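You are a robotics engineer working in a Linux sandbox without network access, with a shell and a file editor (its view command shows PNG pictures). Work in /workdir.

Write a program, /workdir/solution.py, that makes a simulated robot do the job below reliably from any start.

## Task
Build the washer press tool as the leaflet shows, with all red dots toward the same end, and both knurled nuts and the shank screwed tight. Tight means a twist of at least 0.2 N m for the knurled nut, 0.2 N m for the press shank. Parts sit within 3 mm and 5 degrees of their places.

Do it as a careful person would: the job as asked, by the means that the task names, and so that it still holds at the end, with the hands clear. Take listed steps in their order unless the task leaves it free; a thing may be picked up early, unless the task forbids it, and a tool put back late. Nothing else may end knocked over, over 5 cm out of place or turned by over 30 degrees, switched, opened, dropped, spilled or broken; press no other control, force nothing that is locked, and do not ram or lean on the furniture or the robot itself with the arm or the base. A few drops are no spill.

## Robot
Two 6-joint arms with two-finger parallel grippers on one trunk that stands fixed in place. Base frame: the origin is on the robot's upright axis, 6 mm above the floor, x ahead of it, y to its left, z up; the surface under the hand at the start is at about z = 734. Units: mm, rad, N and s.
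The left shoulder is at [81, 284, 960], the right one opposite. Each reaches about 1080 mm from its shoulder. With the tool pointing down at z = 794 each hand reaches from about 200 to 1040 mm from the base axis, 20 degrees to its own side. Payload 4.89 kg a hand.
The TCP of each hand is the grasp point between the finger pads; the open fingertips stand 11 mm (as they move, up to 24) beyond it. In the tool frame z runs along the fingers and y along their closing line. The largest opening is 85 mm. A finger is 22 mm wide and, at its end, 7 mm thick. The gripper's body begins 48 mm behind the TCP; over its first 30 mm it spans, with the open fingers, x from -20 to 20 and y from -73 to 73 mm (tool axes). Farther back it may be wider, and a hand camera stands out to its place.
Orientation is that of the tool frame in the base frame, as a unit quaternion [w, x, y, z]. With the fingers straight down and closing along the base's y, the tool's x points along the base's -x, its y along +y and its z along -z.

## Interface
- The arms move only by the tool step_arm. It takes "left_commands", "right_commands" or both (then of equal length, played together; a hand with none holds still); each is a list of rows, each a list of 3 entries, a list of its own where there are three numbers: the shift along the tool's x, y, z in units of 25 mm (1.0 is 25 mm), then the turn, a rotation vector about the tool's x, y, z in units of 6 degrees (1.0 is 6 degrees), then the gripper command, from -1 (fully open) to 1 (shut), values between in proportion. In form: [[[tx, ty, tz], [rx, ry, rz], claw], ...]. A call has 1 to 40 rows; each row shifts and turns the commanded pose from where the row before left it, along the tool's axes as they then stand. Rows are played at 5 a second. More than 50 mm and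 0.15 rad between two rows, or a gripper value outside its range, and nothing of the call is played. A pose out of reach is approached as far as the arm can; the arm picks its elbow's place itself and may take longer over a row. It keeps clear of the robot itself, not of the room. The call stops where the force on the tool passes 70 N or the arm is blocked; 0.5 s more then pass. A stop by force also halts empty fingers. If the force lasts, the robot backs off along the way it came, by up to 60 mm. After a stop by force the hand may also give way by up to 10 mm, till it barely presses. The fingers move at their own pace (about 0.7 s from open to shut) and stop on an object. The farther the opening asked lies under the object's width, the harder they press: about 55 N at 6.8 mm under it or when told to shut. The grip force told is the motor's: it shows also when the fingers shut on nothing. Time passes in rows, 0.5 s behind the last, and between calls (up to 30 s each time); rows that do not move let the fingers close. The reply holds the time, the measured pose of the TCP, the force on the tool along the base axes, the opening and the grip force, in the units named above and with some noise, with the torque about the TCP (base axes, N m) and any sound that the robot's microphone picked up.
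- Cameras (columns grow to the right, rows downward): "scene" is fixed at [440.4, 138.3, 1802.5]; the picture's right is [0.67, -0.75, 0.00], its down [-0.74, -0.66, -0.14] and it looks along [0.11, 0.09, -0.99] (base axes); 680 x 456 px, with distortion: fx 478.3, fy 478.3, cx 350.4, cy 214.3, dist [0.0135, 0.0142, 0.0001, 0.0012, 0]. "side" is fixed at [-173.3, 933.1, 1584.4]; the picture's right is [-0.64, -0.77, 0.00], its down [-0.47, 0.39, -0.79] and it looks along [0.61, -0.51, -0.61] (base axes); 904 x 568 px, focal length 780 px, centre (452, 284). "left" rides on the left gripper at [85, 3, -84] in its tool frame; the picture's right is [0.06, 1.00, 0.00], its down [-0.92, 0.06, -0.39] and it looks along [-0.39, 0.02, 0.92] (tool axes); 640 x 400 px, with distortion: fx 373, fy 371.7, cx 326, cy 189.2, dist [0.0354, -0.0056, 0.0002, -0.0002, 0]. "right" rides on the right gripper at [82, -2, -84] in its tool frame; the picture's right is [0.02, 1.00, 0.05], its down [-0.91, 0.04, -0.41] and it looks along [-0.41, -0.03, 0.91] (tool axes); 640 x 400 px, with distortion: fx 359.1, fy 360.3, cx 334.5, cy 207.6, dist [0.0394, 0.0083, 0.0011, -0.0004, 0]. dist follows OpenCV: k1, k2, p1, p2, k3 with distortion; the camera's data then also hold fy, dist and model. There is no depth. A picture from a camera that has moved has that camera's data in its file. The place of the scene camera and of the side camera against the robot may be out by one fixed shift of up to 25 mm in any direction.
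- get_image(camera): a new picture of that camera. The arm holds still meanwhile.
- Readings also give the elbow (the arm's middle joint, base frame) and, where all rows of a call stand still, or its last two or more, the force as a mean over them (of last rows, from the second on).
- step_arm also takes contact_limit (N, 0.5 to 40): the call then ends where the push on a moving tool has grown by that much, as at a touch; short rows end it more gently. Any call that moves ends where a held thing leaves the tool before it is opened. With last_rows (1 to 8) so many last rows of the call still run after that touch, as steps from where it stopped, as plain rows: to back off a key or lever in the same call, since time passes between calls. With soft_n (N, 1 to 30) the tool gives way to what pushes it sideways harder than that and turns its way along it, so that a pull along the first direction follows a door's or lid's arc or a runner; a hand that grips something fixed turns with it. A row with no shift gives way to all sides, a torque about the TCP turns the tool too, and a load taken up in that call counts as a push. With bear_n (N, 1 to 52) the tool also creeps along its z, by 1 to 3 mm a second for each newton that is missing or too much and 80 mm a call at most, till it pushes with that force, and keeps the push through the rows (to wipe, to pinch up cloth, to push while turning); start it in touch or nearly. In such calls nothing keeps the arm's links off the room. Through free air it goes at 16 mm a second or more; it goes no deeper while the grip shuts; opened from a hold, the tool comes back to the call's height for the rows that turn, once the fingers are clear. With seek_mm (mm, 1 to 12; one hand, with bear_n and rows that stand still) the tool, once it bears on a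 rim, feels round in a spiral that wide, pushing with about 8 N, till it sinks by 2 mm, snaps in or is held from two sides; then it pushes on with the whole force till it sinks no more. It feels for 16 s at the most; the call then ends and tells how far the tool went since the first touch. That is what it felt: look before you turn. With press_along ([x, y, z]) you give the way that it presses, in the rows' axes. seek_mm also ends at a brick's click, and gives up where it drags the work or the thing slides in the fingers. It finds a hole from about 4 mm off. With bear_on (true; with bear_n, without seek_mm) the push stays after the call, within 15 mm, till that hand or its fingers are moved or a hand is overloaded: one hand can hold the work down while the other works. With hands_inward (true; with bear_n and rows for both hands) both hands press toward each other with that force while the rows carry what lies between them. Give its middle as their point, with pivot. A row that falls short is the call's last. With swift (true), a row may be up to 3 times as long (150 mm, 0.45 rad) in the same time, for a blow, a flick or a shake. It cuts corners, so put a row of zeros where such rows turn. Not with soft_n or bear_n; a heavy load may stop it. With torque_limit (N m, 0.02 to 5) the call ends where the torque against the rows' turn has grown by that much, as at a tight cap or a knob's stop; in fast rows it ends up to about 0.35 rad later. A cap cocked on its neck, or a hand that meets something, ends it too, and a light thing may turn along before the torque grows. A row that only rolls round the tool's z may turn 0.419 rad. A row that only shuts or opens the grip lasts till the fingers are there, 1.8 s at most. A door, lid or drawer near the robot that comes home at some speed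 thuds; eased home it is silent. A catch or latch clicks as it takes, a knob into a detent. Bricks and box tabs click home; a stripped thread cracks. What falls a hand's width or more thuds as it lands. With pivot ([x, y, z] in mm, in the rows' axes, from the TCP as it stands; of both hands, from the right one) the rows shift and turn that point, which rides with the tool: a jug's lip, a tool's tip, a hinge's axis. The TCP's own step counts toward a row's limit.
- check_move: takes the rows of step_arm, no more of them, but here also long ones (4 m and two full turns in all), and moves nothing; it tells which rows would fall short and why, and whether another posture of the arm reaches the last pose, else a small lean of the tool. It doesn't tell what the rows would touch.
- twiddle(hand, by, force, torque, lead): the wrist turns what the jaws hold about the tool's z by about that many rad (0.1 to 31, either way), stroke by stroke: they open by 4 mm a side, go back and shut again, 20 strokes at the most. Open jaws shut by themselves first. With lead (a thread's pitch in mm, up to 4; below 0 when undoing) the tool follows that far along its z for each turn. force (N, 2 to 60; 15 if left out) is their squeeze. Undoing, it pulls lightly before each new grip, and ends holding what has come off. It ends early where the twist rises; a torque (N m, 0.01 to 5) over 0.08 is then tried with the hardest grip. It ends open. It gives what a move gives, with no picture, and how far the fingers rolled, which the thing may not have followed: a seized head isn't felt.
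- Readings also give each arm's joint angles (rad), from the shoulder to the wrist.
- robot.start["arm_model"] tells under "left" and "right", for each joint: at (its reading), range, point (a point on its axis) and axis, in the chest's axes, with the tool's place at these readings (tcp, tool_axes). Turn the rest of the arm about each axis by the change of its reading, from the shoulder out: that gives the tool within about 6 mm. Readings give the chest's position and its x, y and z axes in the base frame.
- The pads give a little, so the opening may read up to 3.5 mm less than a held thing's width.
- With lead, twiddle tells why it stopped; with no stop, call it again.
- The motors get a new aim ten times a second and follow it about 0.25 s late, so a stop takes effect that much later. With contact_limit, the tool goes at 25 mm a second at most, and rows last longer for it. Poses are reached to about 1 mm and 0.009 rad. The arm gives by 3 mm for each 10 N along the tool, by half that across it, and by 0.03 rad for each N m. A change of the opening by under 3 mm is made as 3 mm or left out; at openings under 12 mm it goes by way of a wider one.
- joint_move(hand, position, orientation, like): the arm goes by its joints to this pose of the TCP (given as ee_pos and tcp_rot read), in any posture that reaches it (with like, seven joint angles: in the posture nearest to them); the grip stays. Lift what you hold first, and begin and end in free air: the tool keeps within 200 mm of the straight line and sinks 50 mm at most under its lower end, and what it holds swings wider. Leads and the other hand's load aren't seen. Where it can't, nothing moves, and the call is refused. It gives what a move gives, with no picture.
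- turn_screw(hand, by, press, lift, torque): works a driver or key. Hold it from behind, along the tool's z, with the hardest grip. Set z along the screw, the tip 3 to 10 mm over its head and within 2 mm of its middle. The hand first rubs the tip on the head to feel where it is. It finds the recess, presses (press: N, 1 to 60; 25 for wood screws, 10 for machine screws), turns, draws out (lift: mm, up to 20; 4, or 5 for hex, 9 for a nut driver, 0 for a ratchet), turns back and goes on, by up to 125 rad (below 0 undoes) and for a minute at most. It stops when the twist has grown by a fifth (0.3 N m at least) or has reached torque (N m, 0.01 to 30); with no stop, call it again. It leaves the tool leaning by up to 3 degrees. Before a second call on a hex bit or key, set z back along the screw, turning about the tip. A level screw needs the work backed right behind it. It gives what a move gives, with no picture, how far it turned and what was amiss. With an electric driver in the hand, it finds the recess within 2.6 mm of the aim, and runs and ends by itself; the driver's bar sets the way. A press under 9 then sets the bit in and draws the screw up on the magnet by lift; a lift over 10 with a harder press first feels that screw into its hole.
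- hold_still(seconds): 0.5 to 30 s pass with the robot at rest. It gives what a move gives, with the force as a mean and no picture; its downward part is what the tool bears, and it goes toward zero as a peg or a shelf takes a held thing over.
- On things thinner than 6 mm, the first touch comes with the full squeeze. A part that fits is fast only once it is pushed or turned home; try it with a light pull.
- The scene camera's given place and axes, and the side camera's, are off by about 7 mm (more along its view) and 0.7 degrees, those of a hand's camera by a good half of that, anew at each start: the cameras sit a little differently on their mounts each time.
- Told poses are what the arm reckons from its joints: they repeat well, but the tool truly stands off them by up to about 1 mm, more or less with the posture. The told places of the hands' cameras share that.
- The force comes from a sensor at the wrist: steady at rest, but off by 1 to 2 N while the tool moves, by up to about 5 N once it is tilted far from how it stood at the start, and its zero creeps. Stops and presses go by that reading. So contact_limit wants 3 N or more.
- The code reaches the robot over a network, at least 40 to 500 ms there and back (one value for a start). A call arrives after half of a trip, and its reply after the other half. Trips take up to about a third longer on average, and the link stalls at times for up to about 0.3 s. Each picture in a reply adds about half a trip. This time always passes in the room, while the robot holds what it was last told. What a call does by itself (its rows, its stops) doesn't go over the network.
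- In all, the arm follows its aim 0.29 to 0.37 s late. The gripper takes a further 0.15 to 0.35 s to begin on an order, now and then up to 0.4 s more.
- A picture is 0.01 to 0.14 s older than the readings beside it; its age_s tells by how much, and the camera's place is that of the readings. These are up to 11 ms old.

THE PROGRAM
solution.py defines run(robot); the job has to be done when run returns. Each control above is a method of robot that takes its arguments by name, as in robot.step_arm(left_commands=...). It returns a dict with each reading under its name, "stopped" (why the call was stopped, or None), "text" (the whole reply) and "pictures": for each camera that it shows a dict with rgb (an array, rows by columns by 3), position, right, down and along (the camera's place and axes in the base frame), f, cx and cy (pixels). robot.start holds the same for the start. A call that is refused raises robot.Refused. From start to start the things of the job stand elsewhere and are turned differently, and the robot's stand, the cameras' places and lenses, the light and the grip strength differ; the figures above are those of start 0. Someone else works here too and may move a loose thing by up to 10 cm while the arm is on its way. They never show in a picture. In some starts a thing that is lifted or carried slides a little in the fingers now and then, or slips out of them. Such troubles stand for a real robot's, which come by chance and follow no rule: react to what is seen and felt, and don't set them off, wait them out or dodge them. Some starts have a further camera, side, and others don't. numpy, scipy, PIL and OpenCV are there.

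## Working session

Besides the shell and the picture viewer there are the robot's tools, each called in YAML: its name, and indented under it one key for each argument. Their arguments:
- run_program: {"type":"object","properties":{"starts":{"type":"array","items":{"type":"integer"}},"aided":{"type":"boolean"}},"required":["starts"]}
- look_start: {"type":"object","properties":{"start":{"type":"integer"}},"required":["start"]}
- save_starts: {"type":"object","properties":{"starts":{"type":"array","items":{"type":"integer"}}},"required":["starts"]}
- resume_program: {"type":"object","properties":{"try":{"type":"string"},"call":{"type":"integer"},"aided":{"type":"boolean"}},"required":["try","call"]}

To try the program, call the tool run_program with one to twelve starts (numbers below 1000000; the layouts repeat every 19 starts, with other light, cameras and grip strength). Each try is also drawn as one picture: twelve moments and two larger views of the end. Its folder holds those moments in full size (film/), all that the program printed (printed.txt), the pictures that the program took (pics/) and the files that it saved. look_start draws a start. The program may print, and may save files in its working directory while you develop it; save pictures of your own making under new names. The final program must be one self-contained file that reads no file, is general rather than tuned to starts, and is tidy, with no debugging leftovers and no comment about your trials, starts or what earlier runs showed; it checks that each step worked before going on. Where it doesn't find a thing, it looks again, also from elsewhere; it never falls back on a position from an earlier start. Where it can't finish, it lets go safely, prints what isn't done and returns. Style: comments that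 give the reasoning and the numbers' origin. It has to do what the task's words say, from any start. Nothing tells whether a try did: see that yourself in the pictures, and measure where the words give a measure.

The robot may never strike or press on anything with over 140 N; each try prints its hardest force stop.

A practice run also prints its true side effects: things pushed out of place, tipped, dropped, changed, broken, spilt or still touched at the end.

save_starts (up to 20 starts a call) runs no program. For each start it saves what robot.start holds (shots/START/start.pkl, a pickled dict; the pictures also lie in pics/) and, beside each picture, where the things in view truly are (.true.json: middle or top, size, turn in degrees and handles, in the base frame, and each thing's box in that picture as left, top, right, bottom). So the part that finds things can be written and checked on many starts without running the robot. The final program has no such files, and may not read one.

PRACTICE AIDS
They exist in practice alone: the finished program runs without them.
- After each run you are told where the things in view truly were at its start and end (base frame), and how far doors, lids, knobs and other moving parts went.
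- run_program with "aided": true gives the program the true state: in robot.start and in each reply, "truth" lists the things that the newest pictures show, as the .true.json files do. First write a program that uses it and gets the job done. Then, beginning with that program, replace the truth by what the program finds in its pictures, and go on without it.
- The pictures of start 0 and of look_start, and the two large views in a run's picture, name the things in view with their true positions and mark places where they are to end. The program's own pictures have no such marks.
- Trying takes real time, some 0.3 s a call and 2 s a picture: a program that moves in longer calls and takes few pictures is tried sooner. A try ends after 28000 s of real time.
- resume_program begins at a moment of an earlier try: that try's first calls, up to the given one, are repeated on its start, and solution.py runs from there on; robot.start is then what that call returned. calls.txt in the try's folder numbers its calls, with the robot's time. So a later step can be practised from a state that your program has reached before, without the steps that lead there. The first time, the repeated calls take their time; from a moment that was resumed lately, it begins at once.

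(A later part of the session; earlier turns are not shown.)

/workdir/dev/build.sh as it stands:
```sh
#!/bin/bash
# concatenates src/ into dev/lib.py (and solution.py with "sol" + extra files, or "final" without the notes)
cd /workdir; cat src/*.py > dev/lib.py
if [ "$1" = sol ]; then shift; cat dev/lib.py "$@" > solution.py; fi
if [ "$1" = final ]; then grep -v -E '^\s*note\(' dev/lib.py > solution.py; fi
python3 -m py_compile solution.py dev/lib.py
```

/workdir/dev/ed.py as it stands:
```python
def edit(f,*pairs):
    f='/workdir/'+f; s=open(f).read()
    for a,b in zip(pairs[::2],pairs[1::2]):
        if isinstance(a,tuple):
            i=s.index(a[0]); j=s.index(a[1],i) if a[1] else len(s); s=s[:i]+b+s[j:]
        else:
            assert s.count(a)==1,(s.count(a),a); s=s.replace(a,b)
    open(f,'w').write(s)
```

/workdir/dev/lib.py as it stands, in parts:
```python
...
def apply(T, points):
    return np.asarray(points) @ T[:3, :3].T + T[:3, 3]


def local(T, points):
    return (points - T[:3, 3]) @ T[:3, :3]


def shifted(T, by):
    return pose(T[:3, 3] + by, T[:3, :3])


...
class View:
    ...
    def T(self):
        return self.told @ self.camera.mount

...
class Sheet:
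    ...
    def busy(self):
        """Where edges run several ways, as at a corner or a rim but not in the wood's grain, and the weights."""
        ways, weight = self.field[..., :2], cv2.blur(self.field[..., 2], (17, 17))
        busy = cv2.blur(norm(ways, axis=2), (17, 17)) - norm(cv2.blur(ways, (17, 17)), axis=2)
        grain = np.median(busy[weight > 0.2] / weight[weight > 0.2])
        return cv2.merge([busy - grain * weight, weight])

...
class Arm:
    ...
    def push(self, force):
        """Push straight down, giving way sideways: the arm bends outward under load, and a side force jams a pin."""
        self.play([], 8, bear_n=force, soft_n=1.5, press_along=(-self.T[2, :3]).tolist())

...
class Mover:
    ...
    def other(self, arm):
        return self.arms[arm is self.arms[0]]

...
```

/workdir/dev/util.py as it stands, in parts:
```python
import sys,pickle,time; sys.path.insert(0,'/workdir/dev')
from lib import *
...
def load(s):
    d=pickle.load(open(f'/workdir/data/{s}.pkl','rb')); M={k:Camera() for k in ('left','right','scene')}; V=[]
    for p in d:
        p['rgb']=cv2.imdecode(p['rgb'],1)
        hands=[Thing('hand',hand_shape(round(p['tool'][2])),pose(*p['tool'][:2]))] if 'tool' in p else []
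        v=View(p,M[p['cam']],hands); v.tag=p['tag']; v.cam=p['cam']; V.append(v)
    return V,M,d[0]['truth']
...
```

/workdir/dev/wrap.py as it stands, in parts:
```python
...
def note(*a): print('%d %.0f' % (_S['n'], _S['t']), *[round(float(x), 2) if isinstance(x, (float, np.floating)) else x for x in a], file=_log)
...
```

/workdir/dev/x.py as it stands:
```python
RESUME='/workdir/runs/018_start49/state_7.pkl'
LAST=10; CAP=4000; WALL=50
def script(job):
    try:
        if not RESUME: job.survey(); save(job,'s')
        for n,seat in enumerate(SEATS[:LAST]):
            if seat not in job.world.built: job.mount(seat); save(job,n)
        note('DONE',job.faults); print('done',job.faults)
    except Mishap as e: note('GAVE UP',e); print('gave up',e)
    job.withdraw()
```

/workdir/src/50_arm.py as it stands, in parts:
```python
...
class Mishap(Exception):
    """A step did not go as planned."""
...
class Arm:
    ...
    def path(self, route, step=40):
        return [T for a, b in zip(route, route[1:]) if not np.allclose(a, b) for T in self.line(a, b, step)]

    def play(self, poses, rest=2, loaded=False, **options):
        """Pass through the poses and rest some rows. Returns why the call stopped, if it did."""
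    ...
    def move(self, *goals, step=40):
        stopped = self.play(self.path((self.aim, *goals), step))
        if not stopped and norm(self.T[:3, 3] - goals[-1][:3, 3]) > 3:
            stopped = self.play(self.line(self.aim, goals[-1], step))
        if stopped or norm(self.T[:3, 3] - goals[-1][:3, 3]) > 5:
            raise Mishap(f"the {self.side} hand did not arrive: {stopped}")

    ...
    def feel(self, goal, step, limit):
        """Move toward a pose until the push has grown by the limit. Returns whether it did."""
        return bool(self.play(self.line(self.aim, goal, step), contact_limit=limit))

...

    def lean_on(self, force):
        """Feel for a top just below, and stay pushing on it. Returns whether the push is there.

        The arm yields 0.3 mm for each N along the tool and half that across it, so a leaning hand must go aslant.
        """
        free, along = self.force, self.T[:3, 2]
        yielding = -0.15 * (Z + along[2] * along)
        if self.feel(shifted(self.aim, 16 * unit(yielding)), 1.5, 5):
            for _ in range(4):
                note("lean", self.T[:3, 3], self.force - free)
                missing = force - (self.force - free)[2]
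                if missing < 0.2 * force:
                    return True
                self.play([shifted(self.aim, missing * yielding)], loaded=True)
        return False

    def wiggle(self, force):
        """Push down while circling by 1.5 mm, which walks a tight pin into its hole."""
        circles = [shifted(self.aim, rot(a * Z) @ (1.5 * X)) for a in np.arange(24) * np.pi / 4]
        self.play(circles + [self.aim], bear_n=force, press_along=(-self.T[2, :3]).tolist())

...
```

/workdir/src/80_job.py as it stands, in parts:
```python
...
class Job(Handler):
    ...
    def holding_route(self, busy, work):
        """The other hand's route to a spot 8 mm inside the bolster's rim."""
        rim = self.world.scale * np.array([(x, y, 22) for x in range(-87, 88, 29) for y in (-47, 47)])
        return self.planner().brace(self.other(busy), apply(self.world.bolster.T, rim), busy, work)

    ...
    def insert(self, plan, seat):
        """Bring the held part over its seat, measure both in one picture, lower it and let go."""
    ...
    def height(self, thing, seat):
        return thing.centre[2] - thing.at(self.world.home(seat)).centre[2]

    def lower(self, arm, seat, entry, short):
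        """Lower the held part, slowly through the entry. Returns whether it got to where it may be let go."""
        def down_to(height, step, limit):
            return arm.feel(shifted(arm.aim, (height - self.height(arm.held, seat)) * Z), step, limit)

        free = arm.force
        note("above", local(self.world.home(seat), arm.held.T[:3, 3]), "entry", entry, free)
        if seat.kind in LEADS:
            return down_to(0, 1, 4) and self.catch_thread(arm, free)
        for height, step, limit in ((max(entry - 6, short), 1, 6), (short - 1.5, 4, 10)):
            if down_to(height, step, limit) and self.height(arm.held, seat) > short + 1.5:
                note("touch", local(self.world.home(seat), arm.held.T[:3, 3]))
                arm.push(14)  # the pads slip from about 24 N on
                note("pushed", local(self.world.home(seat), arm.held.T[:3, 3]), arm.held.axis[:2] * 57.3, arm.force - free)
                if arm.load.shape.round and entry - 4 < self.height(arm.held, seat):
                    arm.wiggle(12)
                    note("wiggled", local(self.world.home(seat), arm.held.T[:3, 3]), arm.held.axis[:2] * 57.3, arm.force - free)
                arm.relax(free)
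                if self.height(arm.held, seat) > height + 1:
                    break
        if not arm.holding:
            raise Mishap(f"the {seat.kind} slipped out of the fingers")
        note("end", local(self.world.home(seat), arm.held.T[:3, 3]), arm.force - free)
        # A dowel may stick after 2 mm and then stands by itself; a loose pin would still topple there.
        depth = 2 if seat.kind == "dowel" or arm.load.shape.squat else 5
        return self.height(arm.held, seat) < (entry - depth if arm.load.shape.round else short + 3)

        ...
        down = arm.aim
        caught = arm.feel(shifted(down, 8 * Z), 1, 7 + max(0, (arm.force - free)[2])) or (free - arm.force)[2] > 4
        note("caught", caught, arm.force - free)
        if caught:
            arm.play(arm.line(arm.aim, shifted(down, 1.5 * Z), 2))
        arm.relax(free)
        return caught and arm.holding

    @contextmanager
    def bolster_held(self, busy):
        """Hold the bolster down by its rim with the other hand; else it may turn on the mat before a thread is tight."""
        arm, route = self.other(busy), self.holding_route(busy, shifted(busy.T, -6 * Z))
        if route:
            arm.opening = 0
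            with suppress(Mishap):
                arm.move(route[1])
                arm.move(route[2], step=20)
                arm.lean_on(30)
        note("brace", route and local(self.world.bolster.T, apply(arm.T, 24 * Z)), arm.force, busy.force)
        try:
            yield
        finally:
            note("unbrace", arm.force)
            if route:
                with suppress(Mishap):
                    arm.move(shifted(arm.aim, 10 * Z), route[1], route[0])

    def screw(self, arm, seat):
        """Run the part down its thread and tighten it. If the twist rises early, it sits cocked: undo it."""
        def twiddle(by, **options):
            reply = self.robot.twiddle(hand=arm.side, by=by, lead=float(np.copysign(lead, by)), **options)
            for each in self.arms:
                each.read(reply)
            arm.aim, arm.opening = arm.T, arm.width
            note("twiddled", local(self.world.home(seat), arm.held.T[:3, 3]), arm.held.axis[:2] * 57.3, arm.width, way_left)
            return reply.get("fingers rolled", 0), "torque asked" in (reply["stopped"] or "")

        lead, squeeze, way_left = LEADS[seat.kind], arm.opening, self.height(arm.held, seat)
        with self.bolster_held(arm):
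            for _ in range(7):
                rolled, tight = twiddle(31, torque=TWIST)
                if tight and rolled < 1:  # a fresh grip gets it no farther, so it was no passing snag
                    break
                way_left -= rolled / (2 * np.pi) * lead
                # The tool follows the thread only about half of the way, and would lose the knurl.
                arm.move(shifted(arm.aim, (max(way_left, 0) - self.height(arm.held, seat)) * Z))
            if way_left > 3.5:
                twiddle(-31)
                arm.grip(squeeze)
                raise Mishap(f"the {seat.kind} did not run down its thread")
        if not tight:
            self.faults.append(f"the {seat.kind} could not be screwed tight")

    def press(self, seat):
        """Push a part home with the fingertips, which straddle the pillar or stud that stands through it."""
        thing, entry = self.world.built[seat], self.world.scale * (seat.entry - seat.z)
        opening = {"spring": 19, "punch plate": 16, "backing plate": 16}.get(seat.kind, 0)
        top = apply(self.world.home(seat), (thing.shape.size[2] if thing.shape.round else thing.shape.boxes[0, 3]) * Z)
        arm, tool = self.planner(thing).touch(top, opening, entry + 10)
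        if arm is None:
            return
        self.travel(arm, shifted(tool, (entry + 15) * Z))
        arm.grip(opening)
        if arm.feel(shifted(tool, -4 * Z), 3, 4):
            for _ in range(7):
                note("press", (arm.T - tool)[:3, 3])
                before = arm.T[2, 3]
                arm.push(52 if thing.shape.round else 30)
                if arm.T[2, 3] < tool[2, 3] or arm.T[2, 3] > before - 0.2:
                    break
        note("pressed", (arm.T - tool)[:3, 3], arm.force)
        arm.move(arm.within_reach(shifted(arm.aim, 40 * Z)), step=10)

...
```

resume_program:
  try: "018_start49"
  call: 312

```text
start 49: the program ran to its end; ended at 715 s after 36 calls; force stops 0; side effects: none; picture: runs/020_start49/film.png
truly, at the start (base frame, mm): press tool bolster middle [662.0, -76.0, 781.0], turned -106.0 degrees; die plate middle [667.0, 223.0, 775.0], turned -105.0 degrees; stripper plate middle [640.0, 119.0, 773.0], turned -105.0 degrees; punch plate middle [821.0, 195.0, 777.0], turned -94.0 degrees; backing plate middle [535.0, -22.0, 758.0], turned 24.0 degrees; locating dowel middle [479.0, -364.0, 786.0], turned -142.0 degrees; small die ring middle [686.0, -263.0, 757.0], turned -57.0 degrees; strip guide middle [574.0, 130.0, 772.0], turned 90.0 degrees; guide pillar middle [704.0, -357.0, 819.0], turned 100.0 degrees; urethane spring middle [837.0, -42.0, 780.0], turned 129.0 degrees; small punch middle [612.0, -518.0, 794.0], turned -113.0 degrees; locating dowel middle [465.0, -397.0, 786.0], turned 107.0 degrees; large die ring middle [811.0, -512.0, 757.0], turned 99.0 degrees; strip guide middle [529.0, 137.0, 772.0], turned -90.0 degrees; guide pillar middle [706.0, -421.0, 819.0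], turned -65.0 degrees; urethane spring middle [657.0, -412.0, 793.0], turned -91.0 degrees
truly, at the end (base frame, mm): press tool bolster middle [664.0, -77.0, 781.0], turned -107.0 degrees; die plate middle [664.0, -77.0, 779.0], turned -107.0 degrees; stripper plate middle [664.0, -77.0, 800.0], turned -107.0 degrees; punch plate middle [821.0, 195.0, 777.0], turned -95.0 degrees; backing plate middle [535.0, -22.0, 758.0], turned 24.0 degrees; locating dowel middle [674.0, -116.0, 784.0], turned -121.0 degrees; small die ring middle [669.0, -59.0, 779.0], turned -71.0 degrees; strip guide middle [644.0, -71.0, 791.0], turned 74.0 degrees; guide pillar middle [704.0, -357.0, 819.0], turned 100.0 degrees; urethane spring middle [837.0, -42.0, 780.0], turned 129.0 degrees; small punch middle [612.0, -518.0, 794.0], turned -113.0 degrees; locating dowel middle [654.0, -38.0, 784.0], turned 150.0 degrees; large die ring middle [659.0, -95.0, 779.0], turned 101.0 degrees; strip guide middle [684.0, -83.0, 791.0], turned -107.0 degrees; guide pillar middle [706.0, -421.0, 819.0], turned -65.0 degrees; urethane spring middle [657.0, -412.0, 793.0], turned -91.0 degrees
            ~~~~~~~~~^^^^^^
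  File "solution.py", line 1862, in mount
    self.advance(seat)
    ~~~~~~~~~~~~^^^^^^
  File "solution.py", line 1882, in advance
    self.insert(plan, seat)
    ~~~~~~~~~~~^^^^^^^^^^^^
  File "solution.py", line 1936, in insert
    self.screw(arm, seat)
    ~~~~~~~~~~^^^^^^^^^^^
  File "solution.py", line 2172, in _s
    raise RuntimeError('stop')
RuntimeError: stop
```

```bash
cd /workdir; cut -c1-260 runs/020_start49/log.txt | grep -v "measure\|^  " | tail -n +7 | head -70
```

```text
326 658 above [ 0.08 -0.17 12.05] entry 8.31 [ 0.  -1.  -0.3]
329 666 caught True [-2.3 -0.3 -4.2]
334 682 lean [733.9   2.5 797.1] [0.6 0.3 1.6]
335 683 lean [734.6   1.7 797. ] [-1.9  3.3 15.1]
336 685 lean [735.3   1.  797.2] [-2.8  3.1 20.9]
337 686 lean [735.5   0.8 797.2] [-2.3  4.4 25. ]
337 686 brace [-77.34  54.86  30.9 ] [-0.6  4.4 25. ] [ 0.1 -0.7 -0.6]
338 689   # hold_still {'seconds': 2} | 
338 689 hold [735.5   0.7 797.2] [-0.8  4.  25. ] [ 1.7 -1.9 -1.4]
339 692   # hold_still {'seconds': 2} | 
339 692 hold [735.6   0.7 797.2] [-0.2  3.9 24.8] [ 1.9 -1.8 -1.5]
340 694 open [ 0.2 -0.3  0. ]
341 698   # hold_still {'seconds': 3} | 
341 698 hold [735.6   0.6 797.2] [ 0.   3.8 25.1] [ 0.  -0.5  0.1]
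342 701   # hold_still {'seconds': 3} | 
342 701 hold [735.6   0.6 797.2] [ 0.   3.6 24.9] [ 0.4 -0.5  0.1]
343 705   # hold_still {'seconds': 3} | 
343 705 hold [735.6   0.6 797.2] [-0.1  3.4 24.9] [ 0.2 -0.5  0.1]
345 705 unbrace [-0.1  3.4 24.9]
347 714 back [ 331.   620.4 1050. ]
348 714 bolster [-0.75 -1.36  0.17] -1.21 0.56
348 714 Traceback (most recent call last):
RuntimeError: stop

348 714 saved end cpu 3.37 wall min 4.81
```

```bash
cd /workdir; cat > dev/e.py <<'EOF'
import sys; sys.path.insert(0,'/workdir/dev')
from ed import edit
edit('src/50_arm.py',('    def lean_on','    def wiggle(self'),'''    def hold_down(self, force):
        """Feel for a top just below, and stay pushing on it. A leaning hand yields about 0.45 mm for each N."""
        free = self.force
        if self.feel(shifted(self.aim, -16 * Z), 1.5, 5):
            for _ in range(5):
                note("lean", self.T[:3, 3], self.force - free)
                missing = force - (self.force - free)[2]
                if missing < 0.2 * force:
                    return
                self.play([shifted(self.aim, -min(8, 0.45 * missing) * Z)], loaded=True)
        raise Mishap(f"the {self.side} hand found nothing to hold down")

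''')
edit('src/80_job.py',
('    @contextmanager','    def screw('),'''    @contextmanager
    def bolster_held(self, busy):
        """Hold the bolster down with the other hand, if that can be done; else it may turn before a thread is tight."""
        arm, route = self.other(busy), self.holding_route(busy, shifted(busy.T, -6 * Z))
        if route is None:
            yield
            return
        parking, outside, above = route
        arm.opening = 0
        try:
            with suppress(Mishap):
                arm.move(outside)
                arm.move(above, step=20)
                arm.hold_down(30)
            note("brace", local(self.world.bolster.T, apply(arm.T, 24 * Z)), arm.force, busy.force)
            yield
        finally:
            note("unbrace", arm.force)
            with suppress(Mishap):
                arm.move(shifted(arm.aim, 20 * Z), outside, parking)

''',
'''                if tight and rolled < 1:  # a fresh grip gets it no farther, so it was no passing snag
                    break
                way_left -= rolled / (2 * np.pi) * lead
''','''                way_left -= rolled / (2 * np.pi) * lead
                # It was no passing snag if a fresh grip gets it no farther. Well past the thread's end, something slips.
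                if tight and rolled < 1 or way_left < -3:
                    break
''')
EOF
python3 dev/e.py; sed -i "1s|.*|RESUME=None|; 2s|.*|LAST=19; CAP=4500; WALL=200|" dev/x.py; dev/build.sh sol dev/wrap.py dev/x.py; grep -n "force on the tool\|70 N" runs/018_start{38,53,55}/log.txt | cut -c1-330
```

```text
runs/018_start38/log.txt:17:117 222   # step_arm {'bear_n': 52, 'soft_n': 1.5, 'press_along': [-0.008761748230704707, 0.001791539574329397, 0.9999600102773585]} | stops so far: 1, the hardest at 86 N stopped in row 8 (right hand): the force on the tool passed its limit at 86 N (the readings are from after the stop); the commande
runs/018_start38/log.txt:35:155 297   # step_arm {'bear_n': 52, 'soft_n': 1.5, 'press_along': [0.0005222120180793401, 0.005978427241460032, 0.9999819926890317]} | stops so far: 2, the hardest at 86 N stopped in row 6 (left hand): the force on the tool passed its limit at 79 N (the readings are from after the stop); the commanded
runs/018_start53/log.txt:19:120 219   # step_arm {'bear_n': 52, 'soft_n': 1.5, 'press_along': [0.009844821623825868, 0.001739085241163148, 0.9999500262861736]} | stops so far: 1, the hardest at 70 N stopped in row 8 (right hand): the force on the tool passed its limit at 70 N (the readings are from after the stop); the commanded
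runs/018_start53/log.txt:143:358 719   # twiddle {'hand': 'right', 'by': 31, 'lead': 1.25, 'torque': 0.15} | stops so far: 1, the hardest at 70 N fingers rolled: 16.232 strokes: 6
runs/018_start53/log.txt:145:360 788   # twiddle {'hand': 'right', 'by': 31, 'lead': 1.25, 'torque': 0.15} | stops so far: 1, the hardest at 70 N fingers rolled: 15.708 strokes: 6
runs/018_start53/log.txt:147:362 813   # twiddle {'hand': 'right', 'by': 31, 'lead': 1.25, 'torque': 0.15} | stops so far: 1, the hardest at 70 N fingers rolled: 0.768 strokes: 2 stopped: the twist at the wrist rose to the torque asked for
runs/018_start53/log.txt:172:416 965   # twiddle {'hand': 'right', 'by': 31, 'lead': 1.25, 'torque': 0.15} | stops so far: 1, the hardest at 70 N fingers rolled: 16.057 strokes: 6
runs/018_start53/log.txt:174:418 1032   # twiddle {'hand': 'right', 'by': 31, 'lead': 1.25, 'torque': 0.15} | stops so far: 1, the hardest at 70 N fingers rolled: 15.708 strokes: 6
runs/018_start53/log.txt:176:420 1056   # twiddle {'hand': 'right', 'by': 31, 'lead': 1.25, 'torque': 0.15} | stops so far: 1, the hardest at 70 N fingers rolled: 0.681 strokes: 2 stopped: the twist at the wrist rose to the torque asked for
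runs/018_start53/log.txt:318:697 1619   # twiddle {'hand': 'right', 'by': 31, 'lead': 1.5, 'torque': 0.15} | stops so far: 1, the hardest at 70 N fingers rolled: 16.057 strokes: 6
runs/018_start53/log.txt:320:699 1681   # twiddle {'hand': 'right', 'by': 31, 'lead': 1.5, 'torque': 0.15} | stops so far: 1, the hardest at 70 N fingers rolled: 11.606 strokes: 6 stopped: the twist at the wrist rose to the torque asked for
runs/018_start55/log.txt:40:172 315   # step_arm {'bear_n': 52, 'soft_n': 1.5, 'press_along': [-0.008571534230665824, 0.002546673183271516, 0.9999600208291481]} | stops so far: 1, the hardest at 70 N stopped in row 8 (right hand): the force on the tool passed its limit at 70 N (the readings are from after the stop); the commande
runs/018_start55/log.txt:152:396 780   # twiddle {'hand': 'right', 'by': 31, 'lead': 1.25, 'torque': 0.15} | stops so far: 1, the hardest at 70 N fingers rolled: 16.232 strokes: 6
runs/018_start55/log.txt:154:398 841   # twiddle {'hand': 'right', 'by': 31, 'lead': 1.25, 'torque': 0.15} | stops so far: 1, the hardest at 70 N fingers rolled: 11.606 strokes: 6 stopped: the twist at the wrist rose to the torque asked for
runs/018_start55/log.txt:189:476 1049   # twiddle {'hand': 'right', 'by': 31, 'lead': 1.25, 'torque': 0.15} | stops so far: 1, the hardest at 70 N fingers rolled: 16.057 strokes: 6
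runs/018_start55/log.txt:191:478 1110   # twiddle {'hand': 'right', 'by': 31, 'lead': 1.25, 'torque': 0.15} | stops so far: 1, the hardest at 70 N fingers rolled: 11.606 strokes: 6 stopped: the twist at the wrist rose to the torque asked for
runs/018_start55/log.txt:345:795 1694   # twiddle {'hand': 'right', 'by': 31, 'lead': 1.5, 'torque': 0.15} | stops so far: 2, the hardest at 70 N stopped: the force on the tool passed its limit at 70 N (the readings are from after the stop); the commanded pose is now the measured one fingers rolled: 1.798 strokes: 2
runs/018_start55/log.txt:347:797 1771   # twiddle {'hand': 'right', 'by': 31, 'lead': 1.5, 'torque': 0.15} | stops so far: 2, the hardest at 70 N fingers rolled: 16.493 strokes: 8 stopped: the twist at the wrist rose to the torque asked for
```

```bash
cd /workdir; sed -n 9,22p runs/018_start38/log.txt | cut -c1-150; sed -n 30,38p runs/018_start38/log.txt | cut -c1-150; echo; sed -n 13,22p runs/018_start53/log.txt | cut -c1-150; echo;  sed -n 300,356p runs/018_start55/log.txt | cut -c1-190 | grep -v "measure\|load\|tighten"
```

```text
100 188 load [-0.62  0.06 50.99] [-0.33 -0.03  0.  ] 0.34
103 194 load now [ 0.03  0.19 -0.08] 0.13 0.36
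103 194 bolster [-0.23 -0.02 -0.64] 0.07 0.73
106 198 above [ 0.27 -0.27 16.42] entry 12.4 [ 0.4  0.1 -0.3]
107 201 touch [ 0.06 -0.09 10.52]
108 204 pushed [-0.14  0.06  7.63] [-0.48 -0.3 ] [-1.  -1.1 12.9]
111 208 end [-0.05  0.07  7.52] [0.8 2.2 1.5]
116 219 press [-0.65 -0.25  6.52]
117 222   # step_arm {'bear_n': 52, 'soft_n': 1.5, 'press_along': [-0.008761748230704707, 0.001791539574329397, 0.9999600102773585]} | stops so far: 1
117 222 pressed [ 0.95 -0.25 -0.08] [-0.9  0.1  3.5]
123 234 bolster [-0.05 -0.25  0.15] -0.03 0.74
123 234 measure dowel [0.21 0.34 0.05] [0.57 0.56 0.57 0.39 0.39]
123 234 SEATED dowel [0.21 0.34 0.05] [ 0.    0.   -0.02] 0.57
123 234 saved 0 cpu 47.06 wall min 5.35
142 272 above [-0.45 -0.44 16.5 ] entry 12.4 [-0.1  0.  -0.3]
144 277 touch [0.08 0.5  3.8 ]
145 279 pushed [0.05 0.58 2.69] [ 0.31 -0.36] [-0.7 -0.1 15.4]
149 284 end [0.16 0.48 2.69] [ 0.7 -0.3  0.3]
154 295 press [-0.26  0.48  2.02]
155 297   # step_arm {'bear_n': 52, 'soft_n': 1.5, 'press_along': [0.0005222120180793401, 0.005978427241460032, 0.9999819926890317]} | stops so far: 2
155 297 pressed [ 1.04  0.38 -1.08] [-1.9  1.4  5. ]
161 307 bolster [ 0.18  0.07 -0.06] 0.0 0.77
161 307 measure dowel [ 0.77 -0.19  0.2 ] [0.53 0.53 0.37 0.43 0.42]

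108 192 pushed [-0.1   0.35  8.81] [-0.21 -0.11] [-2.8  0.6 16. ]
109 198 wiggled [-0.1   0.33  8.51] [-0.18 -0.22] [-1.6  1.  12.5]
112 202 end [0.05 0.39 8.5 ] [0.6 1.1 0.6]
117 212 press [-0.34  0.15  7.57]
118 214 press [2.46 0.75 5.77]
119 216 press [1.66 0.25 4.97]
120 219   # step_arm {'bear_n': 52, 'soft_n': 1.5, 'press_along': [0.009844821623825868, 0.001739085241163148, 0.9999500262861736]} | stops so far: 1,
120 219 pressed [-0.64 -0.35 -0.73] [-2.4  0.4  3.2]
126 228 bolster [-0.17 -0.13  0.24] 0.04 0.76
126 228 measure dowel [ 0.28  0.07 -0.71] [0.56 0.56 0.39 0.39 0.4 ]

703 1516 last look [ 0.74  0.34 -0.66] 0.76
705 1520 gripped -0.2 [0.1 0.6 0.2]
709 1527 bolster [ 0.05 -0.16 -0.64] -0.0 0.69
712 1531 above [ 0.39  0.43 29.63] entry 24.72 [-0.1  0.2 -5. ]
714 1536 touch [ 0.06  0.29 12.83]
715 1538 pushed [-0.01  0.27 12.83] [-0.28 -0.1 ] [ 0.4 -0.1 13.6]
718 1542 end [-0.    0.21 12.83] [0.4 0.4 1.7]
720 1544 bolster [0.05 0.07 0.23] 0.01 0.68
722 1547 above [-0.29 -0.17 27.6 ] entry 24.72 [ 0.4  0.6 -4.6]
724 1552 touch [-0.43 -0.26 12.8 ]
725 1554 pushed [-0.4  -0.26 12.79] [-0.39 -0.08] [ 1.3  0.1 11.9]
727 1557 end [-0.01  0.09 11.1 ] [ 0.7  0.8 -0.9]
729 1559 bolster [-0.14 -0.15 -0.02] 0.01 0.69
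732 1563 above [-1.31  0.4  28.73] entry 24.72 [ 1.   0.1 -5.1]
734 1568 touch [-0.94 -0.12 12.91]
735 1570 pushed [-0.82 -0.09 12.8 ] [-0.4   0.19] [-0.2  0.  14.5]
738 1574 end [-0.94 -0.12 12.91] [-0.8 -0.3  0.1]
740 1576 bolster [ 0.09  0.28 -0.18] -0.0 0.69
743 1580 above [ 0.57  0.11 28.6 ] entry 24.72 [ 0.3  0.7 -5.4]
745 1585 end [ 0.15 -0.18  1.  ] [1.3 0.6 7.3]
752 1597 bolster [-0.08 -0.26  0.27] -0.01 0.75
752 1597 SEATED backing plate [-0.34  0.09 -0.32] [0.01 0.   0.13] 0.77
752 1597 saved 17 cpu 95.44 wall min 44.63
756 1607 take shank right cost 12.76 at [ 864.34 -185.87  758.65] tilt 91.91 lean 45.0
761 1619 last look [-0.14 -0.05 -0.16] 0.6
763 1623 gripped -0.55 [0.5 0.6 0.3]
770 1638 set down shank [ 742.21 -103.88  767.65] [ 0.43  0.72 -0.38]
777 1652 take shank right cost 0.49 at [ 742.35 -103.67  767.03] tilt 0.0 lean 0.0
782 1657 last look [ 0.73 -0.16  0.03] 0.5
784 1662 gripped -0.55 [0.3 0.8 0.1]
788 1666 bolster [0.14 0.36 0.21] -0.02 0.67
789 1668 above [ 0.13 -0.29 11.73] entry 8.24 [ 0.5  0.8 -1.9]
792 1676 caught True [  0.7  -0.5 -10.3]
795 1694   # twiddle {'hand': 'right', 'by': 31, 'lead': 1.5, 'torque': 0.15} | stops so far: 2, the hardest at 70 N stopped: the force on the tool passed its limit at 70 N (the readings are
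795 1694 twiddled [1.24 0.04 3.23] [-0.37 -0.06] 25.2 3.73
797 1771   # twiddle {'hand': 'right', 'by': 31, 'lead': 1.5, 'torque': 0.15} | stops so far: 2, the hardest at 70 N fingers rolled: 16.493 strokes: 8 stopped: the twist at the wrist rose to
797 1771 twiddled [ 0.09 -0.14  0.74] [-0.44  0.1 ] 38.9 3.3
809 1789 bolster [-0.09 -0.19 -0.01] -0.0 0.72
809 1789 SEATED shank [ 0.01  0.16 -0.91] [0.01 0.   0.08] 0.57
809 1789 saved 18 cpu 99.97 wall min 55.44
809 1789 DONE []
810 1795 saved end cpu 99.98 wall min 55.48
```

```bash
cd /workdir; awk '/saved 14/{f=1} /saved 15/{f=0} f' runs/018_start51/log.txt | cut -c1-130 | grep -v "measure\|bolster\|touch\|end \[" | head -60; for s in 39 42 43; do echo; awk '/saved 17/{f=1} /caught/{f=0} f' runs/018_start$s/log.txt | cut -c1-170 | grep -v "bolster\|last look\|gripped" | grep "shank\|load" | head -12; done
```

```text
629 1479 saved 14 cpu 69.42 wall min 33.18
634 1494 take large punch right cost 0.45 at [ 901.98 -320.08  764.24] tilt 0.0 lean 0.0
639 1500 last look [-0.24  0.08  0.08] 0.48
641 1505 gripped -0.06 [-0.6  1.1  0.2]
642 1505 load [-0.56  0.53 72.78] [-0.39  0.96 -0.  ] 0.46
645 1511 load now [-0.05 -0.17 -0.34] -0.1 0.56
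646 1513 above [ 0.22  0.32 55.08] entry 51.5 [-0.9  0.6 -1.1]
648 1518 pushed [-0.76  0.8  49.68] [-0.28 -0.04] [-1.4  1.3 14.9]
649 1524 wiggled [-0.68  0.7  49.28] [-0.12 -0.06] [-1.3  1.  11.6]
654 1530 load now [ 0.05 -0.44 -0.43] 0.1 0.47
657 1535 above [ 0.41 -0.35 54.82] entry 51.5 [-0.7  1.1 -0.9]
659 1540 pushed [-0.15  1.01 49.42] [-0.17  0.33] [-0.1  0.6 14.5]
660 1546 wiggled [-0.04  0.72 49.22] [-0.17  0.33] [-1.   1.5 12.1]
665 1552 load now [ 0.07 -0.41 -0.58] 0.13 0.48
666 1554 above [-0.71 -0.1  54.95] entry 51.5 [-0.9  0.9 -1.1]
668 1559 pushed [-1.61  0.27 49.35] [-0.03 -0.08] [ 0.2  1.9 13.3]
669 1565 wiggled [-1.25  0.08 49.25] [ 0.3  -0.12] [ 0.   0.6 12.8]
674 1571 load now [ 0.05 -0.23 -0.56] 0.1 0.47
675 1573 above [ 1.33 -0.61 54.67] entry 51.5 [-1.1  0.8 -0.9]
677 1578 pushed [ 0.61 -0.23 49.17] [0.13 0.05] [-0.1  0.9 14.4]
678 1584 wiggled [ 0.71 -0.23 49.07] [0.13 0.05] [ 0.3  0.5 11.4]
683 1590 load now [ 0.07 -0.15 -1.  ] 0.12 0.45
684 1592 above [-0.17 -1.44 54.24] entry 51.5 [-0.9  1.2 -0.8]
686 1597 pushed [-1.52 -0.48 49.44] [ 0.07 -0.19] [ 0.   0.3 14.5]
687 1603 wiggled [-0.91 -0.05 49.34] [-0.17 -0.09] [ 0.5  0.  11.4]
692 1609 load now [ 0.06 -0.06 -0.92] 0.1 0.45
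695 1614 above [ 0.51  0.23 54.92] entry 51.5 [-0.5  0.8 -1.4]
697 1619 pushed [-0.71  0.98 48.93] [-0.17 -0.2 ] [-1.8  0.5 15.6]
698 1625 wiggled [-0.72  0.99 48.83] [-0.1  -0.29] [-2.   1.4 13.6]
703 1631 load now [ 0.04  0.2  -0.95] 0.06 0.46
706 1636 above [-1.88  0.57 55.22] entry 51.5 [-0.9  0.7 -1.9]
708 1641 pushed [-3.09  1.5  48.42] [-0.23  0.13] [-1.4  1.3 14.9]
709 1647 wiggled [-3.36  1.01 48.22] [-0.25 -0.03] [-1.6  1.5 14.1]
714 1653 load now [ 0.05 -0.18 -1.54] 0.07 0.46
717 1657 above [ 2.48 -0.91 55.39] entry 51.5 [-1.   0.9 -1.6]
719 1662 pushed [ 1.39 -0.02 49.4 ] [-0.23 -0.52] [ 1.   0.3 13.4]
720 1669 wiggled [ 1.38  0.18 49.3 ] [-0.23 -0.52] [ 0.8  0.8 11.2]
724 1674 MISHAP the large punch did not go into its seat
727 1680 load now [ 0.02 -0.2  -1.05] 0.0 0.4
730 1687 set down large punch [639.49  64.98 763.55] [-0.63 -0.55 -1.61]
737 1700 MISHAP the large punch is no longer where it was
752 1730 found large punch [633.5   61.38 764.67] [-0. -0.  1.] 0.67
752 1730 searched near [639.49  64.98 763.55] missing []
758 1746 take large punch right cost 0.44 at [633.17  61.28 764.84] tilt 0.0 lean 0.0
763 1752 last look [-0.22 -0.25  0.08] 0.51
765 1757 gripped -0.46 [-0.7  0.5 -0.7]
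766 1757 load [ 0.61  0.88 73.58] [ 0.1   0.08 -0.  ] 0.46
769 1763 load now [-0.11 -0.37 -0.24] -0.21 0.59
770 1765 above [-0.09  0.06 55.53] entry 51.5 [-0.9  0.6 -1.1]
779 1784 SEATED large punch [ 0.24  0.2  -0.  ] [-0.    0.   -0.01] 0.6

624 1449 measure shank [-0.62  0.17  0.87] [0.71 0.56 0.71 0.7  0.34 0.39 0.28 0.24 0.45]
624 1449 take shank right cost 4.45 at [953.38 -84.34 758.  ] tilt 91.99 lean 15.13
631 1459 load [ 0.65 22.6  14.13] [ 1.18 -0.1  -0.28] 0.59
634 1467 load now [0.08 0.47 0.3 ] 0.0 0.55
637 1472 set down shank [ 678.57 -137.74  758.67] [0.66 0.07 1.46]
644 1487 measure shank [-0.59 -0.15  1.65] [0.05 0.05 0.05 0.05 0.04 0.05 0.04 0.05 0.05]
644 1487 MISHAP the shank is no longer where it was
656 1506 found shank [ 773.25 -136.91  757.65] [-0.94 -0.34 -0.02] 0.71
660 1517 measure shank [-0.18  0.17 -0.22] [0.74 0.57 0.74 0.74 0.4  0.38 0.34 0.26 0.52]
660 1517 take shank right cost 9.0 at [ 773.07 -136.74  757.65] tilt 91.09 lean 30.0
666 1526 load [-26.02  -0.18  34.08] [ 0.25  0.16 -0.05] 0.52
669 1536 load now [-0.69  0.21  0.47] 0.41 0.54

671 1680 measure shank [-1.03 -0.21  0.33] [0.69 0.51 0.27 0.37 0.39 0.35 0.2  0.2  0.54]
671 1680 take shank left cost 9.02 at [ 651.11 -232.58  755.93] tilt 91.35 lean 37.5
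677 1690 load [-15.53  -0.28  31.54] [-0.43 -0.42  0.39] 0.51
680 1699 load now [-1.47  0.02  1.09] -0.2 0.41
680 1699 load far [-2.61 -0.32  1.94] -0.0 0.45
680 1699 load far [ 0.81 -0.01 -1.85] 1.43 0.6
683 1706 set down shank [613.63  35.23 754.16] [ 0.47 -0.02  1.  ]
690 1723 measure shank [-0.3   0.8  -2.08] [0.61 0.52]
690 1723 take shank left cost 0.0 at [613.33  36.03 752.07] tilt 0.0 lean 0.0
693 1727 MISHAP the shank has moved
698 1742 measure shank [-1.07  0.25  1.21] [0.05 0.05]
698 1742 MISHAP the shank is no longer where it was

616 1404 measure shank [ 0.21 -0.04 -0.19] [0.61 0.44 0.36 0.61 0.36 0.3  0.23 0.27 0.47]
616 1404 take shank left cost 8.75 at [ 617.07 -114.15  755.14] tilt 91.79 lean 37.5
624 1416 load [-17.36   0.77  32.53] [-2.49  0.89  1.93] 0.46
627 1425 load now [ 0.56  0.09 -0.41] -0.05 0.33
627 1425 load far [-0.06 -1.08  0.04] -0.13 0.37
627 1425 load far [ 0.04 -0.57  7.95] 11.92 0.54
630 1433 set down shank [585.22  12.57 756.65] [ 0.79 -0.24 -7.46]
637 1447 measure shank [ 0.25 -1.81 -0.73] [0.16 0.17]
637 1447 MISHAP the shank is no longer where it was
649 1466 found shank [587.47   3.76 763.68] [-0.  0.  1.] 0.56
653 1475 measure shank [-0.38 -0.04  0.76] [0.48 0.38]
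653 1475 take shank left cost 0.01 at [587.09   3.71 764.44] tilt 0.0 lean 0.0
```

```bash
cd /workdir; cat > dev/e.py <<'EOF'
import sys; sys.path.insert(0,'/workdir/dev')
from ed import edit
edit('src/80_job.py',
'''                if arm.load.shape.round and entry - 4 < self.height(arm.held, seat):''',
'''                if self.height(arm.held, seat) > (entry - 4 if arm.load.shape.round else 3):''',
('            for _ in range(7):\n                note("press"','        note("pressed"'),'''            # A dowel may need up to 49 N. The push grows by stages, as it overshoots where the part gives way.
            for force in (25, 40, 52, 52, 52, 52, 52, 52) if thing.shape.round else (30, 30):
                note("press", (arm.T - tool)[:3, 3])
                before = arm.T[2, 3]
                arm.push(force)
                if arm.T[2, 3] < tool[2, 3] or force > 50 and arm.T[2, 3] > before - 0.2:
                    break
''')
EOF
python3 dev/e.py; dev/build.sh sol dev/wrap.py dev/x.py
```

```text
(no output)
```

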